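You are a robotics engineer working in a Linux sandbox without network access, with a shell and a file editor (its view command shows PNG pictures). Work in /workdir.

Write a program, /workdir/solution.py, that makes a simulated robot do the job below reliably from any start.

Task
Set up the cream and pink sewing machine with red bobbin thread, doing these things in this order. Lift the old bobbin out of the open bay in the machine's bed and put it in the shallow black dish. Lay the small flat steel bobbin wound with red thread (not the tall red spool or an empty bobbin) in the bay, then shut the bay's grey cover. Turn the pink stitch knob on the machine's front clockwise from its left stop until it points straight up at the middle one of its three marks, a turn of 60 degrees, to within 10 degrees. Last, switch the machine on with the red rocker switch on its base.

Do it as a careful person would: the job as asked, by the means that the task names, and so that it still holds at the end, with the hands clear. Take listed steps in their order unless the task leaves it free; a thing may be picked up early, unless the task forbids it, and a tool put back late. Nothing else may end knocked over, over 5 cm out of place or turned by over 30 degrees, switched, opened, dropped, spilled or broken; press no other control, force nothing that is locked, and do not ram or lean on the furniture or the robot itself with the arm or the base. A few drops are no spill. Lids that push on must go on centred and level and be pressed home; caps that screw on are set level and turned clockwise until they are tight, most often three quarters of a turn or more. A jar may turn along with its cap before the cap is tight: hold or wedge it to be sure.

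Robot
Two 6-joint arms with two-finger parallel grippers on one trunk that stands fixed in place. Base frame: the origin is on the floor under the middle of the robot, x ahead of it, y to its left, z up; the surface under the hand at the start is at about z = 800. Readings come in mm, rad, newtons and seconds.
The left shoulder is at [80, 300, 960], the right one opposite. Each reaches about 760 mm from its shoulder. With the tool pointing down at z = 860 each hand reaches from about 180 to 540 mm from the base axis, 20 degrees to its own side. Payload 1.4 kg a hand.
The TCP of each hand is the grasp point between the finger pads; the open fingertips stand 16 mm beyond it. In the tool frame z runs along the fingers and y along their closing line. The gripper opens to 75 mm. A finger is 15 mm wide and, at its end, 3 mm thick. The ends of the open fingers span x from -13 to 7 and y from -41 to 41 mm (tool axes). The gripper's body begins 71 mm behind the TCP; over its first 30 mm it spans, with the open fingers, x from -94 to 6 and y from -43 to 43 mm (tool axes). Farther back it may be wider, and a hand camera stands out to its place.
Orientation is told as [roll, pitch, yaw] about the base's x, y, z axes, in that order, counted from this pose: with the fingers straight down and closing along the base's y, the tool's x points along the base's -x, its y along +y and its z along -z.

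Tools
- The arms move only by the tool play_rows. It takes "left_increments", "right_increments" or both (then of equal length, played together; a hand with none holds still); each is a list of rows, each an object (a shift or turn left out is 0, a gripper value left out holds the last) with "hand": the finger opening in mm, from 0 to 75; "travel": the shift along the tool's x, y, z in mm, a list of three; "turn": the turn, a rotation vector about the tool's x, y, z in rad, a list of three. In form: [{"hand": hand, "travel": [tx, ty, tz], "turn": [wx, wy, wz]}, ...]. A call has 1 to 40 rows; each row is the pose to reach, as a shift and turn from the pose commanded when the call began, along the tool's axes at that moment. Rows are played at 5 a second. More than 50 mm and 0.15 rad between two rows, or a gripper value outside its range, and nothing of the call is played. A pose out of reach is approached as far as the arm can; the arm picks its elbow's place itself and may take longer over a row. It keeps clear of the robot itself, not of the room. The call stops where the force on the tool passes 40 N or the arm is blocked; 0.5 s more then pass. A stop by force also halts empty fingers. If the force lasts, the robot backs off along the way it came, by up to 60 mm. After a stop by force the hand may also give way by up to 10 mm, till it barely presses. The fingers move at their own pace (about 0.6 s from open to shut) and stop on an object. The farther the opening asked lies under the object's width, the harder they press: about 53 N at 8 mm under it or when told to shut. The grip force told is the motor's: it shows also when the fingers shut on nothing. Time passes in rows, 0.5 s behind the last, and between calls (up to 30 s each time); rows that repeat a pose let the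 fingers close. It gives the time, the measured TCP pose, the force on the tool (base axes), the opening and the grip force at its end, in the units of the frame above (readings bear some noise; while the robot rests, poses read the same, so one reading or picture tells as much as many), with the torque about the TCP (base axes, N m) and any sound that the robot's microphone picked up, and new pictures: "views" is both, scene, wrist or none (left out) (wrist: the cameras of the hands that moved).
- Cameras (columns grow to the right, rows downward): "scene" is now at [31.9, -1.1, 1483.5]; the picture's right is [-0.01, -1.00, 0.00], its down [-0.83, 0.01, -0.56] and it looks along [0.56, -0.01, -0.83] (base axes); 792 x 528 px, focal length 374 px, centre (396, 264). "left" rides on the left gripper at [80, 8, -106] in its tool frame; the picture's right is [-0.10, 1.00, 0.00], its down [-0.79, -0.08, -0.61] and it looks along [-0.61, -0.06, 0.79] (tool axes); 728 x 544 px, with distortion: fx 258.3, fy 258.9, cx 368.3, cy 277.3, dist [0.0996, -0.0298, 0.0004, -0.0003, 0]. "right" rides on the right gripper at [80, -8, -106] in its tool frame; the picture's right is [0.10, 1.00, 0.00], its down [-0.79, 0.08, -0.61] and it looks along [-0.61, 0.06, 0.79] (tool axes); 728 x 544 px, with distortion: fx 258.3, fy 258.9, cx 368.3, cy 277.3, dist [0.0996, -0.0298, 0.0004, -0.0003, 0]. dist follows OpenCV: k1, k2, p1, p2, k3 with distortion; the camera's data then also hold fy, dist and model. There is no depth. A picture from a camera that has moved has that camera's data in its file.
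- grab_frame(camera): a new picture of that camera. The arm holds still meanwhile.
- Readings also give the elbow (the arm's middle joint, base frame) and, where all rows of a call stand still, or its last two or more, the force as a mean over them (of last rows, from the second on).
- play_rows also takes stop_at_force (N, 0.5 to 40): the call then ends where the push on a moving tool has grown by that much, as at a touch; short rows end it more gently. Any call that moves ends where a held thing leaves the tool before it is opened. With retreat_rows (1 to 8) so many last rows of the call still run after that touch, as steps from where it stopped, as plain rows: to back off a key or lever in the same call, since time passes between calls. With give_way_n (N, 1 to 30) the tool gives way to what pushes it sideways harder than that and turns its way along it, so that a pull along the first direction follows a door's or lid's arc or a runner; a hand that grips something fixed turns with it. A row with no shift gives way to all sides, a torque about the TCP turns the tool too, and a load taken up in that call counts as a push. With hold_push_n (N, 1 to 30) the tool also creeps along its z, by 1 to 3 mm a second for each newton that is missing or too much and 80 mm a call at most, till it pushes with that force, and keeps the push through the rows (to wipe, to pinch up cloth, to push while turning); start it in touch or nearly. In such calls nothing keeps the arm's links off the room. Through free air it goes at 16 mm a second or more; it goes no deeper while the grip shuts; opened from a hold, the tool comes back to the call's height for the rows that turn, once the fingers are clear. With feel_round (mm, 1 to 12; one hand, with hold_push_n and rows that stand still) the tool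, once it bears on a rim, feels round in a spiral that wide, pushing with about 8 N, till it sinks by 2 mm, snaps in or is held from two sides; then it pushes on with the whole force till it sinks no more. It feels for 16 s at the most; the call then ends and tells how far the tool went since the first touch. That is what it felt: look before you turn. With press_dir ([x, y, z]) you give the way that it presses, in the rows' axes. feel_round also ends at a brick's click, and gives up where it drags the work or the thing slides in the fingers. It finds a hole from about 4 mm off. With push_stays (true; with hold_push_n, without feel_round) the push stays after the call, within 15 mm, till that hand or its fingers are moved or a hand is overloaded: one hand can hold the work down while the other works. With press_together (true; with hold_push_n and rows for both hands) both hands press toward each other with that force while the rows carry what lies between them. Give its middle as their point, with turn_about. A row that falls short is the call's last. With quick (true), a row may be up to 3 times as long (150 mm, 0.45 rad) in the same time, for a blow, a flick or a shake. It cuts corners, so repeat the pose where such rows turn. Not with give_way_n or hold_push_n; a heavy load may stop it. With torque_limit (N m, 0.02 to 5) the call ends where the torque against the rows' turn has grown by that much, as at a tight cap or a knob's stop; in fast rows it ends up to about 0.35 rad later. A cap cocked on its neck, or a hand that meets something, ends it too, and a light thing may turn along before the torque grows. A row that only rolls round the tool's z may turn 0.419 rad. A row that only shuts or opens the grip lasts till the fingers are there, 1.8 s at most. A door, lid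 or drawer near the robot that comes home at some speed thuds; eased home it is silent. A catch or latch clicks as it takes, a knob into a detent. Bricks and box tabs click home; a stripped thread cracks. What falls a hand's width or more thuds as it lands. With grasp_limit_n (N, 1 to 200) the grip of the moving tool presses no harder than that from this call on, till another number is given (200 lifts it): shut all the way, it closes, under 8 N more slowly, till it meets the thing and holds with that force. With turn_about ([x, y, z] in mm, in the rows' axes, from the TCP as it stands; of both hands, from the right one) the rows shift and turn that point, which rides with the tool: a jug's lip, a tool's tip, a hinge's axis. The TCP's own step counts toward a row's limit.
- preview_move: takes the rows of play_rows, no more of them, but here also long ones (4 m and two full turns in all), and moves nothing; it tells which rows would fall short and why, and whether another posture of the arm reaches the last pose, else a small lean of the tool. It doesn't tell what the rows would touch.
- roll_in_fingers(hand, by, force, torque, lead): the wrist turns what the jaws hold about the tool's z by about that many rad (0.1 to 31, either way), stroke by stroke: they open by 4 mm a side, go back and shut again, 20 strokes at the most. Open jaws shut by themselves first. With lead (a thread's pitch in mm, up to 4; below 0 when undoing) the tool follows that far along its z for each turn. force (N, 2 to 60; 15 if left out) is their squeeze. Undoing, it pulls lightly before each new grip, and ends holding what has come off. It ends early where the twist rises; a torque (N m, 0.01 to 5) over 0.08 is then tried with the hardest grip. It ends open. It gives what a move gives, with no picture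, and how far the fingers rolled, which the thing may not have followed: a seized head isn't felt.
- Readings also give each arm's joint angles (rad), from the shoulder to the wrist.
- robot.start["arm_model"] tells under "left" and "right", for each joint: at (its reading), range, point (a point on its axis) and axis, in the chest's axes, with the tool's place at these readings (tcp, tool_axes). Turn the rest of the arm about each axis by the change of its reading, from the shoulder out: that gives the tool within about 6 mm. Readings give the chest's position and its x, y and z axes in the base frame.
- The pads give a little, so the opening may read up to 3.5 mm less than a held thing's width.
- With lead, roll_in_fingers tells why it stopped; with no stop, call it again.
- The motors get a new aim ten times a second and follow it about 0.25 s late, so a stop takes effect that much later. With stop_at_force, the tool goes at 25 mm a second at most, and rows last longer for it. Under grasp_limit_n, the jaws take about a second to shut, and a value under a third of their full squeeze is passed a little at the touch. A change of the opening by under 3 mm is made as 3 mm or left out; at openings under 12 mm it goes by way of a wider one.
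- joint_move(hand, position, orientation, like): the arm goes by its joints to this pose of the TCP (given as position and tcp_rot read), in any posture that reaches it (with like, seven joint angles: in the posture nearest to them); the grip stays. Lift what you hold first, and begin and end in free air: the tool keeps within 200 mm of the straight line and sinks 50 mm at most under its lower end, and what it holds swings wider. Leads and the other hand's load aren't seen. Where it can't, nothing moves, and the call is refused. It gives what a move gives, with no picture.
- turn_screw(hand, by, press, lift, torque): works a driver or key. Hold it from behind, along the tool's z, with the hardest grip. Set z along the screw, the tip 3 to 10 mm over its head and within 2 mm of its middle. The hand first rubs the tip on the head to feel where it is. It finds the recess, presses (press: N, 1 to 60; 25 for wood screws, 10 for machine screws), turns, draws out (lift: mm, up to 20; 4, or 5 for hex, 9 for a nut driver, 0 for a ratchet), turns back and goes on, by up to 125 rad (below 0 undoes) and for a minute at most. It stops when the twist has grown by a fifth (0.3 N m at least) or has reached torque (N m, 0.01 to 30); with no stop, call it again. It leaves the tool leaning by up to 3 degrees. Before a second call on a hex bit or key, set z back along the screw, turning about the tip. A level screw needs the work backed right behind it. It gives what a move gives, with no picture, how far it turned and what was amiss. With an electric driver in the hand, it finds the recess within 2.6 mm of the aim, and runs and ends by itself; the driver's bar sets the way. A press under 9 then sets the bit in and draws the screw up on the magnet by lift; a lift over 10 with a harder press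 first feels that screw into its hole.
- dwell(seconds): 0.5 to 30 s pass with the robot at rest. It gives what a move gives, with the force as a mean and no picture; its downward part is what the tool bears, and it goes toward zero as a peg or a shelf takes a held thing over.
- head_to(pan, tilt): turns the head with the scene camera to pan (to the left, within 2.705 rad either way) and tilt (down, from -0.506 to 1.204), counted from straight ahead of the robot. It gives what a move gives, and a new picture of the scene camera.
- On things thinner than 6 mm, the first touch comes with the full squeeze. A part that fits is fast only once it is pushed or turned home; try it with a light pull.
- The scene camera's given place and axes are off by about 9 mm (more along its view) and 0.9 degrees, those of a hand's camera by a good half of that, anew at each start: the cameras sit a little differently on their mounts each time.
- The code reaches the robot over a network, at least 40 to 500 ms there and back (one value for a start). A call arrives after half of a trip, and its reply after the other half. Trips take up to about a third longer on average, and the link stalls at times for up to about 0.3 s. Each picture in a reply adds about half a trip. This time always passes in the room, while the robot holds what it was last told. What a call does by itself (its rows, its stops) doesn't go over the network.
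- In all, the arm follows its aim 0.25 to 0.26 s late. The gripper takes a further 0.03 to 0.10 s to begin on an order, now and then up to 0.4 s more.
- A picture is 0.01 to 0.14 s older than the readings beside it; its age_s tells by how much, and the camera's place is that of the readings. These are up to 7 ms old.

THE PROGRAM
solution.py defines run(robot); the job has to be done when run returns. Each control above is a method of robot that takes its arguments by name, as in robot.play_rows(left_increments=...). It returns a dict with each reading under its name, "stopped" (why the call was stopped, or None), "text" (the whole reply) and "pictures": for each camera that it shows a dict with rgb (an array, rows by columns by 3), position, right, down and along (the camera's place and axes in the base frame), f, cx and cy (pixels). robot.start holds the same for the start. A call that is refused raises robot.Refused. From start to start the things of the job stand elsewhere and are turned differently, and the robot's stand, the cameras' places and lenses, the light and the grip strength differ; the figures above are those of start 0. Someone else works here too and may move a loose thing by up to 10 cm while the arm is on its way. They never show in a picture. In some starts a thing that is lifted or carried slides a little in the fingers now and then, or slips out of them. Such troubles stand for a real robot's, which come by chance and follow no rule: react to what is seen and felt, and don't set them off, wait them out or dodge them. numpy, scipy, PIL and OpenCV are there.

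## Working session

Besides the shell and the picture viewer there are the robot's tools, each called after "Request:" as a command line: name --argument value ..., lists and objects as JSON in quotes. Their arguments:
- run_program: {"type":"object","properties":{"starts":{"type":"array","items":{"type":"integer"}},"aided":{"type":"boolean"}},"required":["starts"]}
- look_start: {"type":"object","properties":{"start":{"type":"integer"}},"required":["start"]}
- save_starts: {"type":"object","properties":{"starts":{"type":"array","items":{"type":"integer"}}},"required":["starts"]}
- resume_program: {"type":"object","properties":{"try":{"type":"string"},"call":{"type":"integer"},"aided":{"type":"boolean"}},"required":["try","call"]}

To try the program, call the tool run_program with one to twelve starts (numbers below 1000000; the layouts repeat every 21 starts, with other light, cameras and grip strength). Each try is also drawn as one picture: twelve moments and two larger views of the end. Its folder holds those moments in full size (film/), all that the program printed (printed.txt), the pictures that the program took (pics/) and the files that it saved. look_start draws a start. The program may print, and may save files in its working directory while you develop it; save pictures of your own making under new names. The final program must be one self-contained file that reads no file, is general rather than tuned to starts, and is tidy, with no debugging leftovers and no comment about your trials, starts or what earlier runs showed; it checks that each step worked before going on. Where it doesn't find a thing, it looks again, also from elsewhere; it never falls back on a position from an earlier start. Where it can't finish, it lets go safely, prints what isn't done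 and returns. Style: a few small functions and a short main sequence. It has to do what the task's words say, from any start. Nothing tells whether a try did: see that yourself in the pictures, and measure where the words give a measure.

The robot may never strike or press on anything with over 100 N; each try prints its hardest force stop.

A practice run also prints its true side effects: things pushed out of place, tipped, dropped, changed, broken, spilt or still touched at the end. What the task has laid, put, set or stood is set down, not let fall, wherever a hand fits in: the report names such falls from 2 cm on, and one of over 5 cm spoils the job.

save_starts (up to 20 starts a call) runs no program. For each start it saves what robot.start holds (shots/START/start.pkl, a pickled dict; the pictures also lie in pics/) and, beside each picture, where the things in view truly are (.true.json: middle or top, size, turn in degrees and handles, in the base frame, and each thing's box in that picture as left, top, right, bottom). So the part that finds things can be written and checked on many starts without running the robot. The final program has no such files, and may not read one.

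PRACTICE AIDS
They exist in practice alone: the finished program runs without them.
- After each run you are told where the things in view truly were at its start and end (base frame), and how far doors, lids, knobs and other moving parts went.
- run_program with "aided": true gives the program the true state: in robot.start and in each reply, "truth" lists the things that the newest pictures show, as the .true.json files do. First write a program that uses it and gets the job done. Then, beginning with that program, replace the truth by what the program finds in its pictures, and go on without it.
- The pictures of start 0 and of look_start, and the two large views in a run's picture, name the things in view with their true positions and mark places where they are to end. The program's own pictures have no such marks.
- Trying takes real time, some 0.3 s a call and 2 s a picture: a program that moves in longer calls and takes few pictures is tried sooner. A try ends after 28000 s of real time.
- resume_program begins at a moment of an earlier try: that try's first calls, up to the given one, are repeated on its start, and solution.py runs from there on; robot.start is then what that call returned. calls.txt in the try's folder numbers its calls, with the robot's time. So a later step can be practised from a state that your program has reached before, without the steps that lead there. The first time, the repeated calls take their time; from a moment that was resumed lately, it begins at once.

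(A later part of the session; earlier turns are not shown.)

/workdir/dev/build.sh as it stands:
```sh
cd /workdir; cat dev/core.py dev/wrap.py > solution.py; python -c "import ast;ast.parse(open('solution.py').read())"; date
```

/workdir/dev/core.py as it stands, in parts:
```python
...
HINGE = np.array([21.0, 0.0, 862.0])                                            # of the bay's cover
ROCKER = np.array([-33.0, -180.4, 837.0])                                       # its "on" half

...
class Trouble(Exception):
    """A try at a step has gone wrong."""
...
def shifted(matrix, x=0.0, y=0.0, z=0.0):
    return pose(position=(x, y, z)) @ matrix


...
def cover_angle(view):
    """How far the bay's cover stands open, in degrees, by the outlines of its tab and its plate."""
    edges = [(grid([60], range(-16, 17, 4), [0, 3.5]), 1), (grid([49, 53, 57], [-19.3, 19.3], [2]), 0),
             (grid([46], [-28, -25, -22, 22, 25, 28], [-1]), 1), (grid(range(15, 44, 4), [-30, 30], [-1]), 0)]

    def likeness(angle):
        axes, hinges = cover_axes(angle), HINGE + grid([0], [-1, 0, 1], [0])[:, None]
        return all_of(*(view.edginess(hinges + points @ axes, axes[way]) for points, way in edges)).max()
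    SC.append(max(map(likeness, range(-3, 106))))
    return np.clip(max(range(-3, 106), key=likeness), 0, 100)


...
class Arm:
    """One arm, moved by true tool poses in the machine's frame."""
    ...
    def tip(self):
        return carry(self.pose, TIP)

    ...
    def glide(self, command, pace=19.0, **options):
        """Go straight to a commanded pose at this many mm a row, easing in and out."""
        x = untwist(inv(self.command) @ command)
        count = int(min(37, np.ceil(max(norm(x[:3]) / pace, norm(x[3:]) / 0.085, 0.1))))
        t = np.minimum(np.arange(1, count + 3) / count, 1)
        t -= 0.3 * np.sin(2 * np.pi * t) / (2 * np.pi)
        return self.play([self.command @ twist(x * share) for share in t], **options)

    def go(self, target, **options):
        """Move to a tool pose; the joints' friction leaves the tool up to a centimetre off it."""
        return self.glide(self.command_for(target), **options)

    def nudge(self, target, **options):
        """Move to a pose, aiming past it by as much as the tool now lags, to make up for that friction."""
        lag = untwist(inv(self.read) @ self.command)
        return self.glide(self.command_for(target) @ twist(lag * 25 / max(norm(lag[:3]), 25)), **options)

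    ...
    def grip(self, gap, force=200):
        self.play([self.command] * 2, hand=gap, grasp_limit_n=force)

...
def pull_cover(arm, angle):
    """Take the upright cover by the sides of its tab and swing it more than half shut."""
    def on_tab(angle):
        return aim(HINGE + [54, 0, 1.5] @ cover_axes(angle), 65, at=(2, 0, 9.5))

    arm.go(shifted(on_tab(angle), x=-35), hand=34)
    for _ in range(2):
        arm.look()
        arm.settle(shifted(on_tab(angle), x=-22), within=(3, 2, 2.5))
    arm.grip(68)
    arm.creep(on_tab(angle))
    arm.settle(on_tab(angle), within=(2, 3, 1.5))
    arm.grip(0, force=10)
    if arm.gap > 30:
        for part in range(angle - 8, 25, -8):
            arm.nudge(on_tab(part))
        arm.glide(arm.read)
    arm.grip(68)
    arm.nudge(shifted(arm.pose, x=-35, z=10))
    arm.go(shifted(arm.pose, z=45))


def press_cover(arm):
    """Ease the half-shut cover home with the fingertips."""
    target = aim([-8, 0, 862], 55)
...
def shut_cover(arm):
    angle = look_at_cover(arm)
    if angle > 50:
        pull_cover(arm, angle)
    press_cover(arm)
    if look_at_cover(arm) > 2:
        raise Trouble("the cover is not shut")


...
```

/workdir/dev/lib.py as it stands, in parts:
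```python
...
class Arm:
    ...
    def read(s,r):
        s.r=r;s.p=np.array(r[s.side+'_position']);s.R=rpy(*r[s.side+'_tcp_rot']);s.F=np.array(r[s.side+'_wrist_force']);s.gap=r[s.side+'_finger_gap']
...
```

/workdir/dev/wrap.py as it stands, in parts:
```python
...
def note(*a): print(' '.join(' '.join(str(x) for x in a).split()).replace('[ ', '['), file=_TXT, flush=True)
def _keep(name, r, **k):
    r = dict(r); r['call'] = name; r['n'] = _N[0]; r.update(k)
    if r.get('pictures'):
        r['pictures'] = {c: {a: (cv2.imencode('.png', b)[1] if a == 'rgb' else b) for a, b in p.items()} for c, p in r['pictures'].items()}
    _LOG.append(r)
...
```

```bash
cd /workdir && cat dev/wrap.py; echo ------; diff dev/core.py solution.py
```

```text
# ======== development wrapper
import pickle as _pk
np.set_printoptions(precision=1, suppress=True, linewidth=170)
_LOG = []; _TXT = open('trace.txt', 'w'); _N = [0]
def note(*a): print(' '.join(' '.join(str(x) for x in a).split()).replace('[ ', '['), file=_TXT, flush=True)
def _keep(name, r, **k):
    r = dict(r); r['call'] = name; r['n'] = _N[0]; r.update(k)
    if r.get('pictures'):
        r['pictures'] = {c: {a: (cv2.imencode('.png', b)[1] if a == 'rgb' else b) for a, b in p.items()} for c, p in r['pictures'].items()}
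    _LOG.append(r)
class _Proxy:
    def __init__(s, robot): s._r = robot; s.start = robot.start; s.Refused = robot.Refused; _keep('start', robot.start)
    def __getattr__(s, name):
        def call(**k):
            r = getattr(s._r, name)(**k); _N[0] += 1; _keep(name, r, args=k); return r
        return call
def _truth(r):
    out = []
    for t in r.get('truth') or []:
        if t['name'] in ('fitted bobbin', 'red bobbin'): out.append(f"{t['name'][:3]}{[int(v) for v in t['centre']]}t{t['tilt']}")
        if t['name'] in ('bobbin cover', 'stitch dial'): out.append(f"{t['name'].split()[-1]}={t['now']}")
    return ' '.join(out)
_play, _look, _fit = Arm.play, Arm.look, fit_camera
_SHARE = [0]
def fit_camera(*a, **k):
    r = _fit(*a, **k); _SHARE[0] = r[1]; return r
def _play2(s, commands, *a, **k):
    try: return _play(s, commands, *a, **k)
    finally:
        r = _LOG[-1]
        extra = [l for l in r['text'].split('\n') if not l.startswith(('t:', 'left_', 'right_', 'chest', 'head', 'left joints', 'right joints', 'truth')) and 'out of reach' not in l]
        if 'views' not in k or extra: note(_N[0], s.side[0], r['t'], 'tip', s.tip, 'lag', np.round(commands[-1][:3, 3] - s.read[:3, 3]).astype(int), 'F', np.round(r[s.side + '_wrist_force']).astype(int), 'g', s.gap, r['stopped'] or '', 'SHORT' if 'out of reach' in r['text'] else '', *extra)
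        r.update(pose=s.pose)
def _look2(s, *a, **k):
    before = s.tip
    try: return _look(s, *a, **k)
    finally:
        _LOG[-1].update(pose=s.pose, mount=s.mount, home=s.home, side=s.side, ok=_SHARE[0] > .62, share=_SHARE[0])
        note(_N[0], s.side[0], 'LOOK %.2f' % _SHARE[0], 'tip', s.tip, 'moved', s.tip - before, _truth(_LOG[-1]))
Arm.play, Arm.look = _play2, _look2
def _spy(name, enter=False):
    f = globals()[name]
    def g(*a, **k):
        if enter: note('==', name)
        try: r = f(*a, **k)
        except Trouble as e:
            if enter: note('!! TROUBLE', name, e)
            raise
        if name == 'pose_over': note('  >', name, carry(r, TIP), 'att', Rotation.from_matrix(r[:3, :3] @ np.diag([-1., 1, -1])).as_euler('xyz', degrees=True)[1:])
        elif name == 'fit_machine': note('  >', name, None if r is None else untwist(r), '%.2f' % _SHARE[0])
        elif not enter: note('  >', name, r, '%.2f' % SC.pop() if SC else '')
        return r
    globals()[name] = g
for _n in 'fit_machine find_dish find_in_dish find_on_bench find_in_bay cover_angle knob_angle display_lit pose_over'.split(): _spy(_n)
for _n in 'stow_old_bobbin fit_red_bobbin lay_flat shut_cover turn_knob switch_on'.split(): _spy(_n, True)
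_run = run
def run(robot):
    try: _run(_Proxy(robot))
    finally: _pk.dump(_LOG, open('log.pkl', 'wb'))
------
58d57
< SC = []
297d295
<     SC.append(inside.sum())
368d365
<     SC.append(best[0])
381d377
<     SC.append(likeness.max())
398d393
<     SC.append(max(map(likeness, range(-3, 106))))
416d410
<     SC.append(view.sees(points).mean())
```

```bash
cd /workdir && sh dev/build.sh
```

```text
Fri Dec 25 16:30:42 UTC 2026
```

Request:
run_program --starts '[114]' --aided true

```text
start 114: the program ran to its end; ended at 374 s after 220 calls; force stops 0; side effects: none; picture: runs/022_start114/film.png
truly, at the start (base frame, mm): fitted bobbin middle [540.0, 40.0, 849.0], turned 90.0 degrees; coin dish top [340.0, -130.0, 804.0], turned 90.0 degrees; red bobbin middle [416.0, 10.0, 806.0], turned -99.0 degrees; bobbin bay top [540.0, 40.0, 843.0], turned -90.0 degrees; bobbin cover middle [569.0, 40.0, 896.0], turned to 100.0 degrees (shut 0.0, open 100.0); stitch dial middle [563.0, -110.0, 990.0], turned to 0.0 degrees (shut 0.0, open 120.0); sewing machine power switch middle [512.0, -140.0, 829.0], turned to -12.0 degrees (shut -12.0, open 12.0); denim pocket middle [361.0, 382.0, 801.0], its own corners [[435.0, 324.0, 801.0], [418.0, 451.0, 801.0], [290.0, 439.0, 801.0], [308.0, 312.0, 801.0]], 100% lying open; worn knee panel middle [352.0, 203.0, 801.0], its own corners [[411.0, 121.0, 801.0], [431.0, 258.0, 801.0], [296.0, 282.0, 801.0], [276.0, 146.0, 801.0]], 100% lying open; red thread spool middle [505.0, -240.0, 827.0], turned -90.0 degrees; empty bobbin middle [515.0, -360.0, 806.0], turned -90.0 degrees; coin dish middle [340.0, -130.0, 807.0], turned 90.0 degrees; pin cushion middle [341.0, -501.0, 819.0]; sewing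 bench upper left drawer middle [415.0, -405.0, 689.0], slid to 0.0 (shut 0.0, open 328.0); sewing bench upper far left drawer middle [415.0, 185.0, 689.0], slid to 0.0 (shut 0.0, open 328.0); presser foot lever middle [572.0, 192.0, 1000.0], turned to 0.2 degrees (shut 0.0, open 50.0)
truly, at the end (base frame, mm): fitted bobbin middle [339.0, -128.0, 810.0], turned 89.0 degrees; coin dish top [340.0, -130.0, 804.0], turned 90.0 degrees; bobbin bay top [540.0, 40.0, 843.0], turned -90.0 degrees; bobbin cover middle [528.0, 40.0, 863.0], turned to -0.0 degrees (shut 0.0, open 100.0); stitch dial middle [563.0, -110.0, 990.0], turned to 60.8 degrees (shut 0.0, open 120.0); sewing machine power switch middle [512.0, -140.0, 831.0], turned to 12.0 degrees (shut -12.0, open 12.0); worn knee panel middle [352.0, 203.0, 801.0], its own corners [[411.0, 121.0, 801.0], [431.0, 258.0, 801.0], [296.0, 282.0, 801.0], [276.0, 146.0, 801.0]], 100% lying open; denim pocket middle [361.0, 382.0, 801.0], its own corners [[435.0, 324.0, 801.0], [418.0, 451.0, 801.0], [290.0, 439.0, 801.0], [308.0, 312.0, 801.0]], 100% lying open; red thread spool middle [505.0, -240.0, 827.0], turned -90.0 degrees; coin dish middle [340.0, -130.0, 807.0], turned 90.0 degrees; empty bobbin middle [515.0, -360.0, 806.0], turned -90.0 degrees; presser foot lever middle [572.0, 192.0, 999.0], turned to 0.8 degrees (shut 0.0, open 50.0); pin cushion middle [341.0, -501.0, 819.0]; empty bobbin middle [515.0, -400.0, 806.0], turned -90.0 degrees; sewing machine sew key middle [577.0, 142.0, 990.0], slid to -0.0 (shut 0.0, open 3.0); sewing bench upper far left drawer middle [415.0, 185.0, 689.0], slid to 0.0 (shut 0.0, open 328.0)
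truly, parts that move: bobbin cover turns from 0 (shut) to 100 (open) degrees: 100 at the start, -0 to 100 on the way, -0 at the end; stitch dial turns from 0 (shut) to 120 (open) degrees: 0 at the start, 0 to 60.8 on the way, 60.8 at the end; sewing machine power switch turns from -12 (shut) to 12 (open) degrees: -12 at the start, -12 to 12 on the way, 12 at the end; sewing bench upper left drawer slides from 0 (shut) to 328 (open) mm: 0 at the start, 0 to 0 on the way, 0 at the end; sewing bench upper far left drawer slides from 0 (shut) to 328 (open) mm: 0 at the start, 0 to 0 on the way, 0 at the end; presser foot lever turns from 0 (shut) to 50 (open) degrees: 0.2 at the start, 0.2 to 0.8 on the way, 0.8 at the end; sewing machine sew key slides from 0 (shut) to 3 (open) mm: -0 at the start, -0 to -0 on the way, -0 at the end; sewing machine needle bar slides from 0 (shut) to 12 (open) mm: -0 at the start, -0 to -0 on the way, -0 at the end
Trying again: the cover is not shut
```

```bash
cd /workdir && cp dev/final_021.py solution.py && sed -n '/== shut_cover/,/== turn_knob/p' runs/022_start114/trace.txt | cut -c1-190
```

```text
== shut_cover
92 l 142.3 tip [-48. -0.6 940.2] lag [-2 1 5] F [4 -3 2] g 50.3
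93 l LOOK 0.71 tip [-47.8 1.6 936.3] moved [0.2 2.2 -3.8] fit[339, -128, 810]t0 red[543, 42, 849]t0 cover=100.0 dial=0.0
> cover_angle 88 0.36
94 l 145.9 tip [-8.5 -2.2 915. ] lag [-2 2 -6] F [0 -1 3] g 34.0
95 l LOOK 0.87 tip [-7.5 -1.4 910.5] moved [1. 0.8 -4.5] fit[339, -128, 810]t0 red[543, 42, 849]t0 cover=100.0 dial=0.0
96 l 148.6 tip [-2.3 -0.8 902.3] lag [3 3 1] F [-4 2 0] g 34.0
97 l 150.1 tip [3.2 -0.1 910.3] lag [2 3 0] F [-4 2 0] g 34.0
98 l LOOK 0.81 tip [2.4 -2.2 910.4] moved [-0.9 -2.1 0. ] fit[339, -128, 810]t0 red[543, 42, 849]t0 cover=100.0 dial=0.0
99 l 152.8 tip [2.7 -1.1 910.5] lag [2 4 -1] F [-2 0 0] g 34.0
100 l 154.3 tip [2.7 -1. 910.5] lag [2 4 -1] F [-1 2 1] g 68.1
101 l 155.7 tip [5.9 3.6 909.6] lag [4 1 -2] F [-4 2 0] g 68.1
102 l 157.2 tip [13.9 0.2 908.7] lag [4 1 -1] F [-4 2 0] g 68.1
103 l 158.7 tip [21.1 -1.4 912.4] lag [2 2 -4] F [-4 2 1] g 68.1
104 l 160.1 tip [24.3 0.8 907.2] lag [2 1 -2] F [-4 2 0] g 68.1
105 l 161.5 tip [25.3 -0.1 909.4] lag [2 1 -3] F [-4 3 0] g 68.1
106 l 164.8 tip [26. 0. 910.4] lag [1 1 -3] F [-3 1 0] g 39.6
107 l 167.5 tip [18.5 0.5 902.3] lag [-1 0 3] F [-3 3 1] g 10.7 stopped in row 3 (left hand): the held thing left the tool; the commanded pose is now the measured one stopped in row 3 (left 
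108 l 169.0 tip [12.5 1.5 899.5] lag [-3 -1 7] F [4 -2 -1] g 0.0
109 l 170.4 tip [2.1 -0.7 905.8] lag [-2 -1 6] F [5 -2 0] g 0.0
110 l 171.8 tip [-5.7 -0.6 898.6] lag [-1 0 8] F [4 -2 -1] g 0.0
111 l 173.2 tip [-9.9 0.4 897. ] lag [-1 -1 7] F [3 -2 -1] g 0.0
112 l 174.7 tip [-15.2 0.6 891.3] lag [-1 -1 7] F [3 -2 -1] g 0.0
113 l 176.1 tip [-20. 0.1 885.9] lag [-1 -1 6] F [2 -2 0] g 0.0
114 l 177.5 tip [-20. 1. 885.2] lag [0 -1 1] F [0 -1 1] g 0.0
115 l 179.1 tip [-20. 1. 885.1] lag [0 -1 1] F [1 1 0] g 68.5
116 l 180.7 tip [-52.4 -0.7 892.6] lag [-3 1 3] F [4 -2 -1] g 68.5
117 l 182.6 tip [-53.1 2.3 929.9] lag [1 -3 8] F [-1 0 -2] g 68.5
118 l 184.4 tip [-9.5 0.5 929.4] lag [2 0 -5] F [-4 3 0] g 0.0
119 l 185.9 tip [-8.4 -0.1 922.7] lag [2 0 -5] F [-3 3 0] g 0.0
120 l 187.3 tip [-5.3 -1.3 920.3] lag [-1 1 -10] F [-1 0 1] g 0.0
121 l 188.8 tip [-8. 0.7 907.7] lag [-1 0 -8] F [0 -1 1] g 0.0
122 l 190.3 tip [-7.7 0.3 902.3] lag [-1 0 -8] F [-1 0 2] g 0.0
123 l 191.7 tip [-8.5 0.1 896.4] lag [-1 0 -9] F [0 1 2] g 0.0
124 l 193.1 tip [-8. -1.5 887. ] lag [-1 1 -7] F [0 1 2] g 0.0
125 l 194.5 tip [-7.7 -1.3 882.8] lag [-1 2 -8] F [0 -1 2] g 0.0
126 l 198.8 tip [-7.6 0.5 873. ] lag [-1 2 -7] F [-1 -1 2] g 0.0
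127 l 202.4 tip [-7.6 1.1 866.7] lag [-2 1 -8] F [0 -1 2] g 0.0
128 l 206.0 tip [-7.7 0.4 859.8] lag [-2 1 -8] F [0 0 1] g 0.0
129 l 208.7 tip [-8.3 -0. 856.8] lag [-2 1 -8] F [0 -1 2] g 0.0
130 l 210.7 tip [-10.4 1.4 898.4] lag [2 -1 8] F [0 0 -3] g 0.0
131 l 212.5 tip [-48.6 3.5 936.8] lag [-2 -3 8] F [2 -1 -2] g 50.0
132 l LOOK 0.75 tip [-46.9 4.3 941.1] moved [1.7 0.8 4.4] fit[339, -128, 810]t0 red[543, 42, 849]t0 cover=100.0 dial=0.0
> cover_angle 98 0.52
!! TROUBLE shut_cover the cover is not shut
133 l 215.5 tip [-69.9 0.7 945.7] lag [-2 0 3] F [4 -3 0] g 50.0
== shut_cover
134 l 217.1 tip [-50.6 3.3 947.4] lag [1 -3 -2] F [-4 4 -1] g 50.0
135 l LOOK 0.80 tip [-52. 1.4 948.2] moved [-1.3 -1.9 0.9] fit[339, -128, 810]t0 red[543, 42, 849]t0 cover=100.0 dial=0.0
> cover_angle 100 0.55
136 l 220.5 tip [0.2 -3.2 917.1] lag [1 3 -9] F [-2 1 1] g 33.7
137 l LOOK 0.80 tip [1. -2.1 912. ] moved [0.8 1. -5. ] fit[339, -128, 810]t0 red[543, 42, 849]t0 cover=100.0 dial=0.0
138 l 223.2 tip [11.8 1.4 902.3] lag [3 2 -3] F [-3 2 0] g 33.7
139 l 224.7 tip [13.6 1.8 904.4] lag [3 0 0] F [-3 1 -2] g 33.7
140 l 226.1 tip [14.4 0.8 906.3] lag [2 -1 2] F [-3 1 -2] g 33.7
141 l LOOK 0.78 tip [15.4 0.8 905.9] moved [1. -0. -0.4] fit[339, -128, 810]t0 red[543, 42, 849]t0 cover=100.0 dial=0.0
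142 l 228.9 tip [15.4 0.8 906.1] lag [2 -1 2] F [-1 1 -1] g 67.7
143 l 230.3 tip [21.5 -2.4 915.7] lag [1 2 -5] F [-4 2 0] g 67.7
144 l 231.7 tip [25.7 2.7 907.7] lag [1 -1 -5] F [-4 3 0] g 67.7
145 l 233.1 tip [31.3 -1.4 908.6] lag [1 0 -5] F [-2 0 1] g 67.7
146 l 234.6 tip [34.2 1.5 907.1] lag [2 -1 -4] F [-4 2 1] g 67.7
147 l 238.3 tip [35.4 -0. 907.4] lag [1 0 -5] F [-4 3 0] g 40.0
148 l 239.7 tip [34. -2.1 908. ] lag [-4 2 -4] F [5 -3 0] g 40.0
149 l 241.2 tip [22.1 -1.8 909.3] lag [-6 4 -4] F [5 -2 -1] g 40.0
150 l 242.6 tip [16.4 -1.9 908.8] lag [-8 5 -5] F [6 -4 -1] g 40.0
151 l 244.0 tip [5.9 -1.4 906.4] lag [-8 6 -5] F [5 -3 0] g 40.0
152 l 245.4 tip [-0.5 -1.3 904.3] lag [-8 8 -7] F [5 -4 1] g 40.0
153 l 246.8 tip [-7.1 -1.8 901. ] lag [-8 9 -9] F [7 -5 0] g 40.0
154 l 248.3 tip [-11.2 -0.5 897.1] lag [-10 10 -12] F [5 -4 0] g 40.0
155 l 249.7 tip [-15.7 -0.1 892.6] lag [-12 10 -16] F [4 -3 1] g 40.0
156 l 251.1 tip [-21.8 -0.2 885.4] lag [-12 11 -19] F [2 -1 2] g 39.6
157 l 252.7 tip [-21.7 -0.9 885.9] lag [0 0 0] F [-1 1 1] g 40.0
158 l 254.2 tip [-21.5 -0.6 886. ] lag [0 0 0] F [1 -1 1] g 67.7
159 l 255.8 tip [-53.9 -0.8 892.6] lag [-3 0 3] F [3 -4 -2] g 67.7
160 l 257.6 tip [-55.5 2.4 930. ] lag [2 -3 8] F [0 0 -3] g 67.7
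161 l 259.5 tip [-8.7 2.6 927.1] lag [1 -2 -3] F [-4 3 -1] g 0.0
162 l 260.9 tip [-7.9 -0.5 920.4] lag [1 -2 -3] F [-4 2 -1] g 0.0
163 l 262.4 tip [-7.2 -0.9 919.6] lag [0 -1 -8] F [-1 0 1] g 0.0
164 l 263.8 tip [-7.2 -0.7 907.7] lag [-1 -1 -8] F [-1 -1 2] g 0.0
165 l 265.2 tip [-7.8 0.2 900.7] lag [-1 -1 -7] F [0 -1 3] g 0.0
166 l 266.7 tip [-6.9 -0.6 894.9] lag [-2 0 -7] F [-1 0 2] g 0.0
167 l 268.1 tip [-8.2 0.4 888.6] lag [-2 0 -8] F [0 0 3] g 0.0
168 l 269.5 tip [-8.8 -0.3 880.9] lag [-1 0 -6] F [-1 0 1] g 0.0
169 l 273.2 tip [-7.1 -0.4 876.2] lag [-2 0 -9] F [-1 0 1] g 0.0
170 l 277.9 tip [-8.9 0.3 864.7] lag [-1 0 -7] F [-1 1 1] g 0.0
171 l 280.9 tip [-7.8 -1.3 860.7] lag [-1 1 -8] F [-1 0 2] g 0.0
172 l 283.9 tip [-6.1 -0.6 858.9] lag [-3 2 -11] F [-3 2 2] g 0.0 heard: thud
173 l 286.0 tip [-9.7 2.9 898.8] lag [1 -3 8] F [2 -2 -2] g 0.0
174 l 287.8 tip [-48.4 2.5 939.3] lag [-2 -2 6] F [0 0 -2] g 49.6
175 l LOOK 0.78 tip [-47. 3.2 944.2] moved [1.4 0.7 4.9] fit[339, -128, 810]t0 red[543, 42, 849]t0 cover=-0.0 dial=0.0
> cover_angle 0 0.45
176 l 290.9 tip [-68.9 1. 946.7] lag [-3 0 3] F [4 -3 1] g 49.6
177 l 295.1 tip [-197.8 249.4 951.7] lag [-2 1 -1] F [1 0 0] g 49.6
== turn_knob
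```

```bash
cd /workdir && for f in runs/01[0-9]*/trace.txt; do grep -B1 "> cover_angle" $f | grep -v '^--' | paste - - | sed -E 's/.*cover=([-0-9.]+).*cover_angle ([0-9]+) ?([0-9.]*)/\1:\2(\3)/' | tr '\n' ' ' | cut -c1-150; echo " $f"; done | grep -v '^ runs' | tail -90
```

```text
100.0:100(0.45) 37.5:39(0.33) -0.0:0(0.46) 
100.0:100(0.48) 29.8:26(0.21) -0.0:0(0.53) 
100.0:100(0.53) 30.5:29(0.33) -0.0:0(0.57) 
100.0:100(0.46) 40.1:40(0.60) -0.0:0(0.50) 
100.0:100(0.40) -0.0:0(0.47) 
100.0:100(0.49) -0.0:0(0.55) 
100.0:100(0.47) -0.0:0(0.46) 
100.0:100(0.42) -0.0:0(0.54) 
100.0:99(0.36) -0.0:0(0.54) 
100.0:100(0.45) -0.0:0(0.49) 
100.0:100(0.46) -0.0:0(0.55) 
100.0:100(0.53) -0.0:0(0.48) 
100.0:100(0.43) -0.0:0(0.40) 
100.0:100(0.40) -0.0:0(0.56) 
100.0:100(0.49) -0.0:0(0.39) 
100.0:100(0.35) -0.0:0(0.59) 
100.0:100(0.49) -0.0:0(0.51) 
100.0:100(0.52) -0.0:0(0.72) 
100.0:100(0.42) -0.0:0(0.58) 
100.0:100(0.51) -0.0:0(0.52) 
100.0:100(0.38) -0.0:0(0.46) 
100.0:100(0.50) -0.0:0(0.46) 
100.0:100(0.39) -0.0:0(0.48) 
100.0:100(0.28) -0.0:0(0.56) 
100.0:100(0.51) -0.0:0(0.51) 
100.0:97(0.36) -0.0:1(0.49) 
100.0:100(0.42) -0.0:0(0.50) 
```

```bash
cd /workdir && grep -n "held thing left" runs/01[0-9]*/trace.txt | cut -c1-150 | head -30; cat dev/ld.py; cat dev/drop.py
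```

```text
runs/016_start51/trace.txt:131:129 l 181.3 tip [-96.2 50.5 802. ] lag [-2 2 -3] F [1 -1 0] g 0.0 stopped in row 2 (left hand): the held thing left the
import pickle,cv2,numpy as np
def load(run):
    L=pickle.load(open(f'/workdir/runs/{run}/log.pkl','rb'))
    for r in L:
        for c,p in (r.get('pictures') or {}).items():
            if p['rgb'].ndim<3: p['rgb']=cv2.imdecode(p['rgb'],cv2.IMREAD_COLOR)
    return L

# ======== fault injection (development only)
_rows, _run2 = Arm.rows, run
_DROP = {}
def _rows2(s, commands, **hand):
    out = _rows(s, commands, **hand); rows = list(out.values())[0]
    if s.holding and isinstance(commands, list) and len(rows) >= 3 and not hand:
        step = _DROP['step']; far = norm(rows[-1]['travel'])
        if step not in _DROP and s.tip[2] > (852 if s.tip[0] > -25 else 0) and _DROP['rng'].random() < min(0.45, far / 130):
            i = int(_DROP['rng'].integers(0, len(rows) - 2)); _DROP[step] = 1
            note('?? DROP', step, 'row', i, 'of', len(rows), 'from', s.tip)
            for j, row in enumerate(rows):
                if j >= i: row['hand'] = 26 if j < i + 2 else 0
    return out
Arm.rows = _rows2
def _mark(name):
    f = globals()[name]
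    def g(*a):
        _DROP['step'] = name; return f(*a)
    globals()[name] = g
_mark('stow_old_bobbin'); _mark('fit_red_bobbin')
def shut_cover(arm): raise KeyboardInterrupt
def run(robot):
    _DROP['rng'] = np.random.default_rng(int(sum(robot.start['left_position']) * 10))
    try: _run2(robot)
    except KeyboardInterrupt: pass
```

```bash
cd /workdir && cp dev/core.py dev/core_v7.py && python - <<'E'
s=open('dev/core.py').read()
old='''    arm.grip(0, force=10)
    if arm.gap > 30:
        for part in range(angle - 8, 25, -8):
            arm.nudge(on_tab(part))
        arm.glide(arm.read)
    arm.grip(68)
    arm.nudge(shifted(arm.pose, x=-35, z=10))
    arm.go(shifted(arm.pose, z=45))
'''
new='''    arm.grip(0, force=10)
    for part in range(angle - 8, 25, -8):
        if arm.gap > 30:
            arm.nudge(on_tab(part))
    held = arm.gap > 30
    arm.glide(arm.read)
    arm.grip(68)
    arm.nudge(shifted(arm.pose, x=-35, z=10))
    arm.go(shifted(arm.pose, z=45))
    if not held:
        raise Trouble("the fingers lost the cover's tab")
'''
assert old in s; s=s.replace(old,new)
old='''    if angle > 50:
        pull_cover(arm, angle)
'''
new='''    if angle > 75:                             # seen from the front, such angles look alike
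        angle = COVER_STOP
    if angle > 50:
        pull_cover(arm, angle)
'''
assert old in s; s=s.replace(old,new)
old='''ROCKER = np.array'''
new='''COVER_STOP = 100                                                                # degrees, wide open
ROCKER = np.array'''
assert s.count(old)==1; s=s.replace(old,new)
old='return np.clip(max(range(-3, 106), key=likeness), 0, 100)'
new='return max(range(-3, COVER_STOP + 6), key=likeness)'
assert old in s; s=s.replace(old,new)
open('dev/core.py','w').write(s)
E
diff dev/core_v7.py dev/core.py
cat > dev/inj_cover.py <<'E'

# ======== fault injection (development only): first pull grips short / lets go halfway
_pull = pull_cover
_CNT = [0]
_nudge = Arm.nudge
def _nudge2(s, target, **k):
    if _CNT[0] == 1 and 35 < s.gap < 45 and s.tip[0] < _CNT[1] and s.side == 'left':
        note('?? LET GO'); s.grip(68); s.glide(s.read); s.go(shifted(s.pose, z=30)); s.grip(0); _CNT[0] += 1; return
    return _nudge(s, target, **k)
Arm.nudge = _nudge2
def pull_cover(arm, angle):
    _CNT[0] += 1
    return _pull(arm, angle)
def turn_knob(arm): raise KeyboardInterrupt
_run3 = run
def run(robot):
    _CNT.append([22, 12, 4, -4][int(sum(robot.start['left_position']) * 10) % 4])
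    try: _run3(robot)
    except KeyboardInterrupt: pass
E
sh dev/build.sh; cat dev/inj_cover.py >> solution.py
```

```text
47a48
> COVER_STOP = 100                                                                # degrees, wide open
399c400
<     return np.clip(max(range(-3, 106), key=likeness), 0, 100)
---
>     return max(range(-3, COVER_STOP + 6), key=likeness)
741,742c742,743
<     if arm.gap > 30:
<         for part in range(angle - 8, 25, -8):
---
>     for part in range(angle - 8, 25, -8):
>         if arm.gap > 30:
744c745,746
<         arm.glide(arm.read)
---
>     held = arm.gap > 30
>     arm.glide(arm.read)
747a750,751
>     if not held:
>         raise Trouble("the fingers lost the cover's tab")
761a766,767
>     if angle > 75:                             # seen from the front, such angles look alike
>         angle = COVER_STOP
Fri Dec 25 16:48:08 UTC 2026
```

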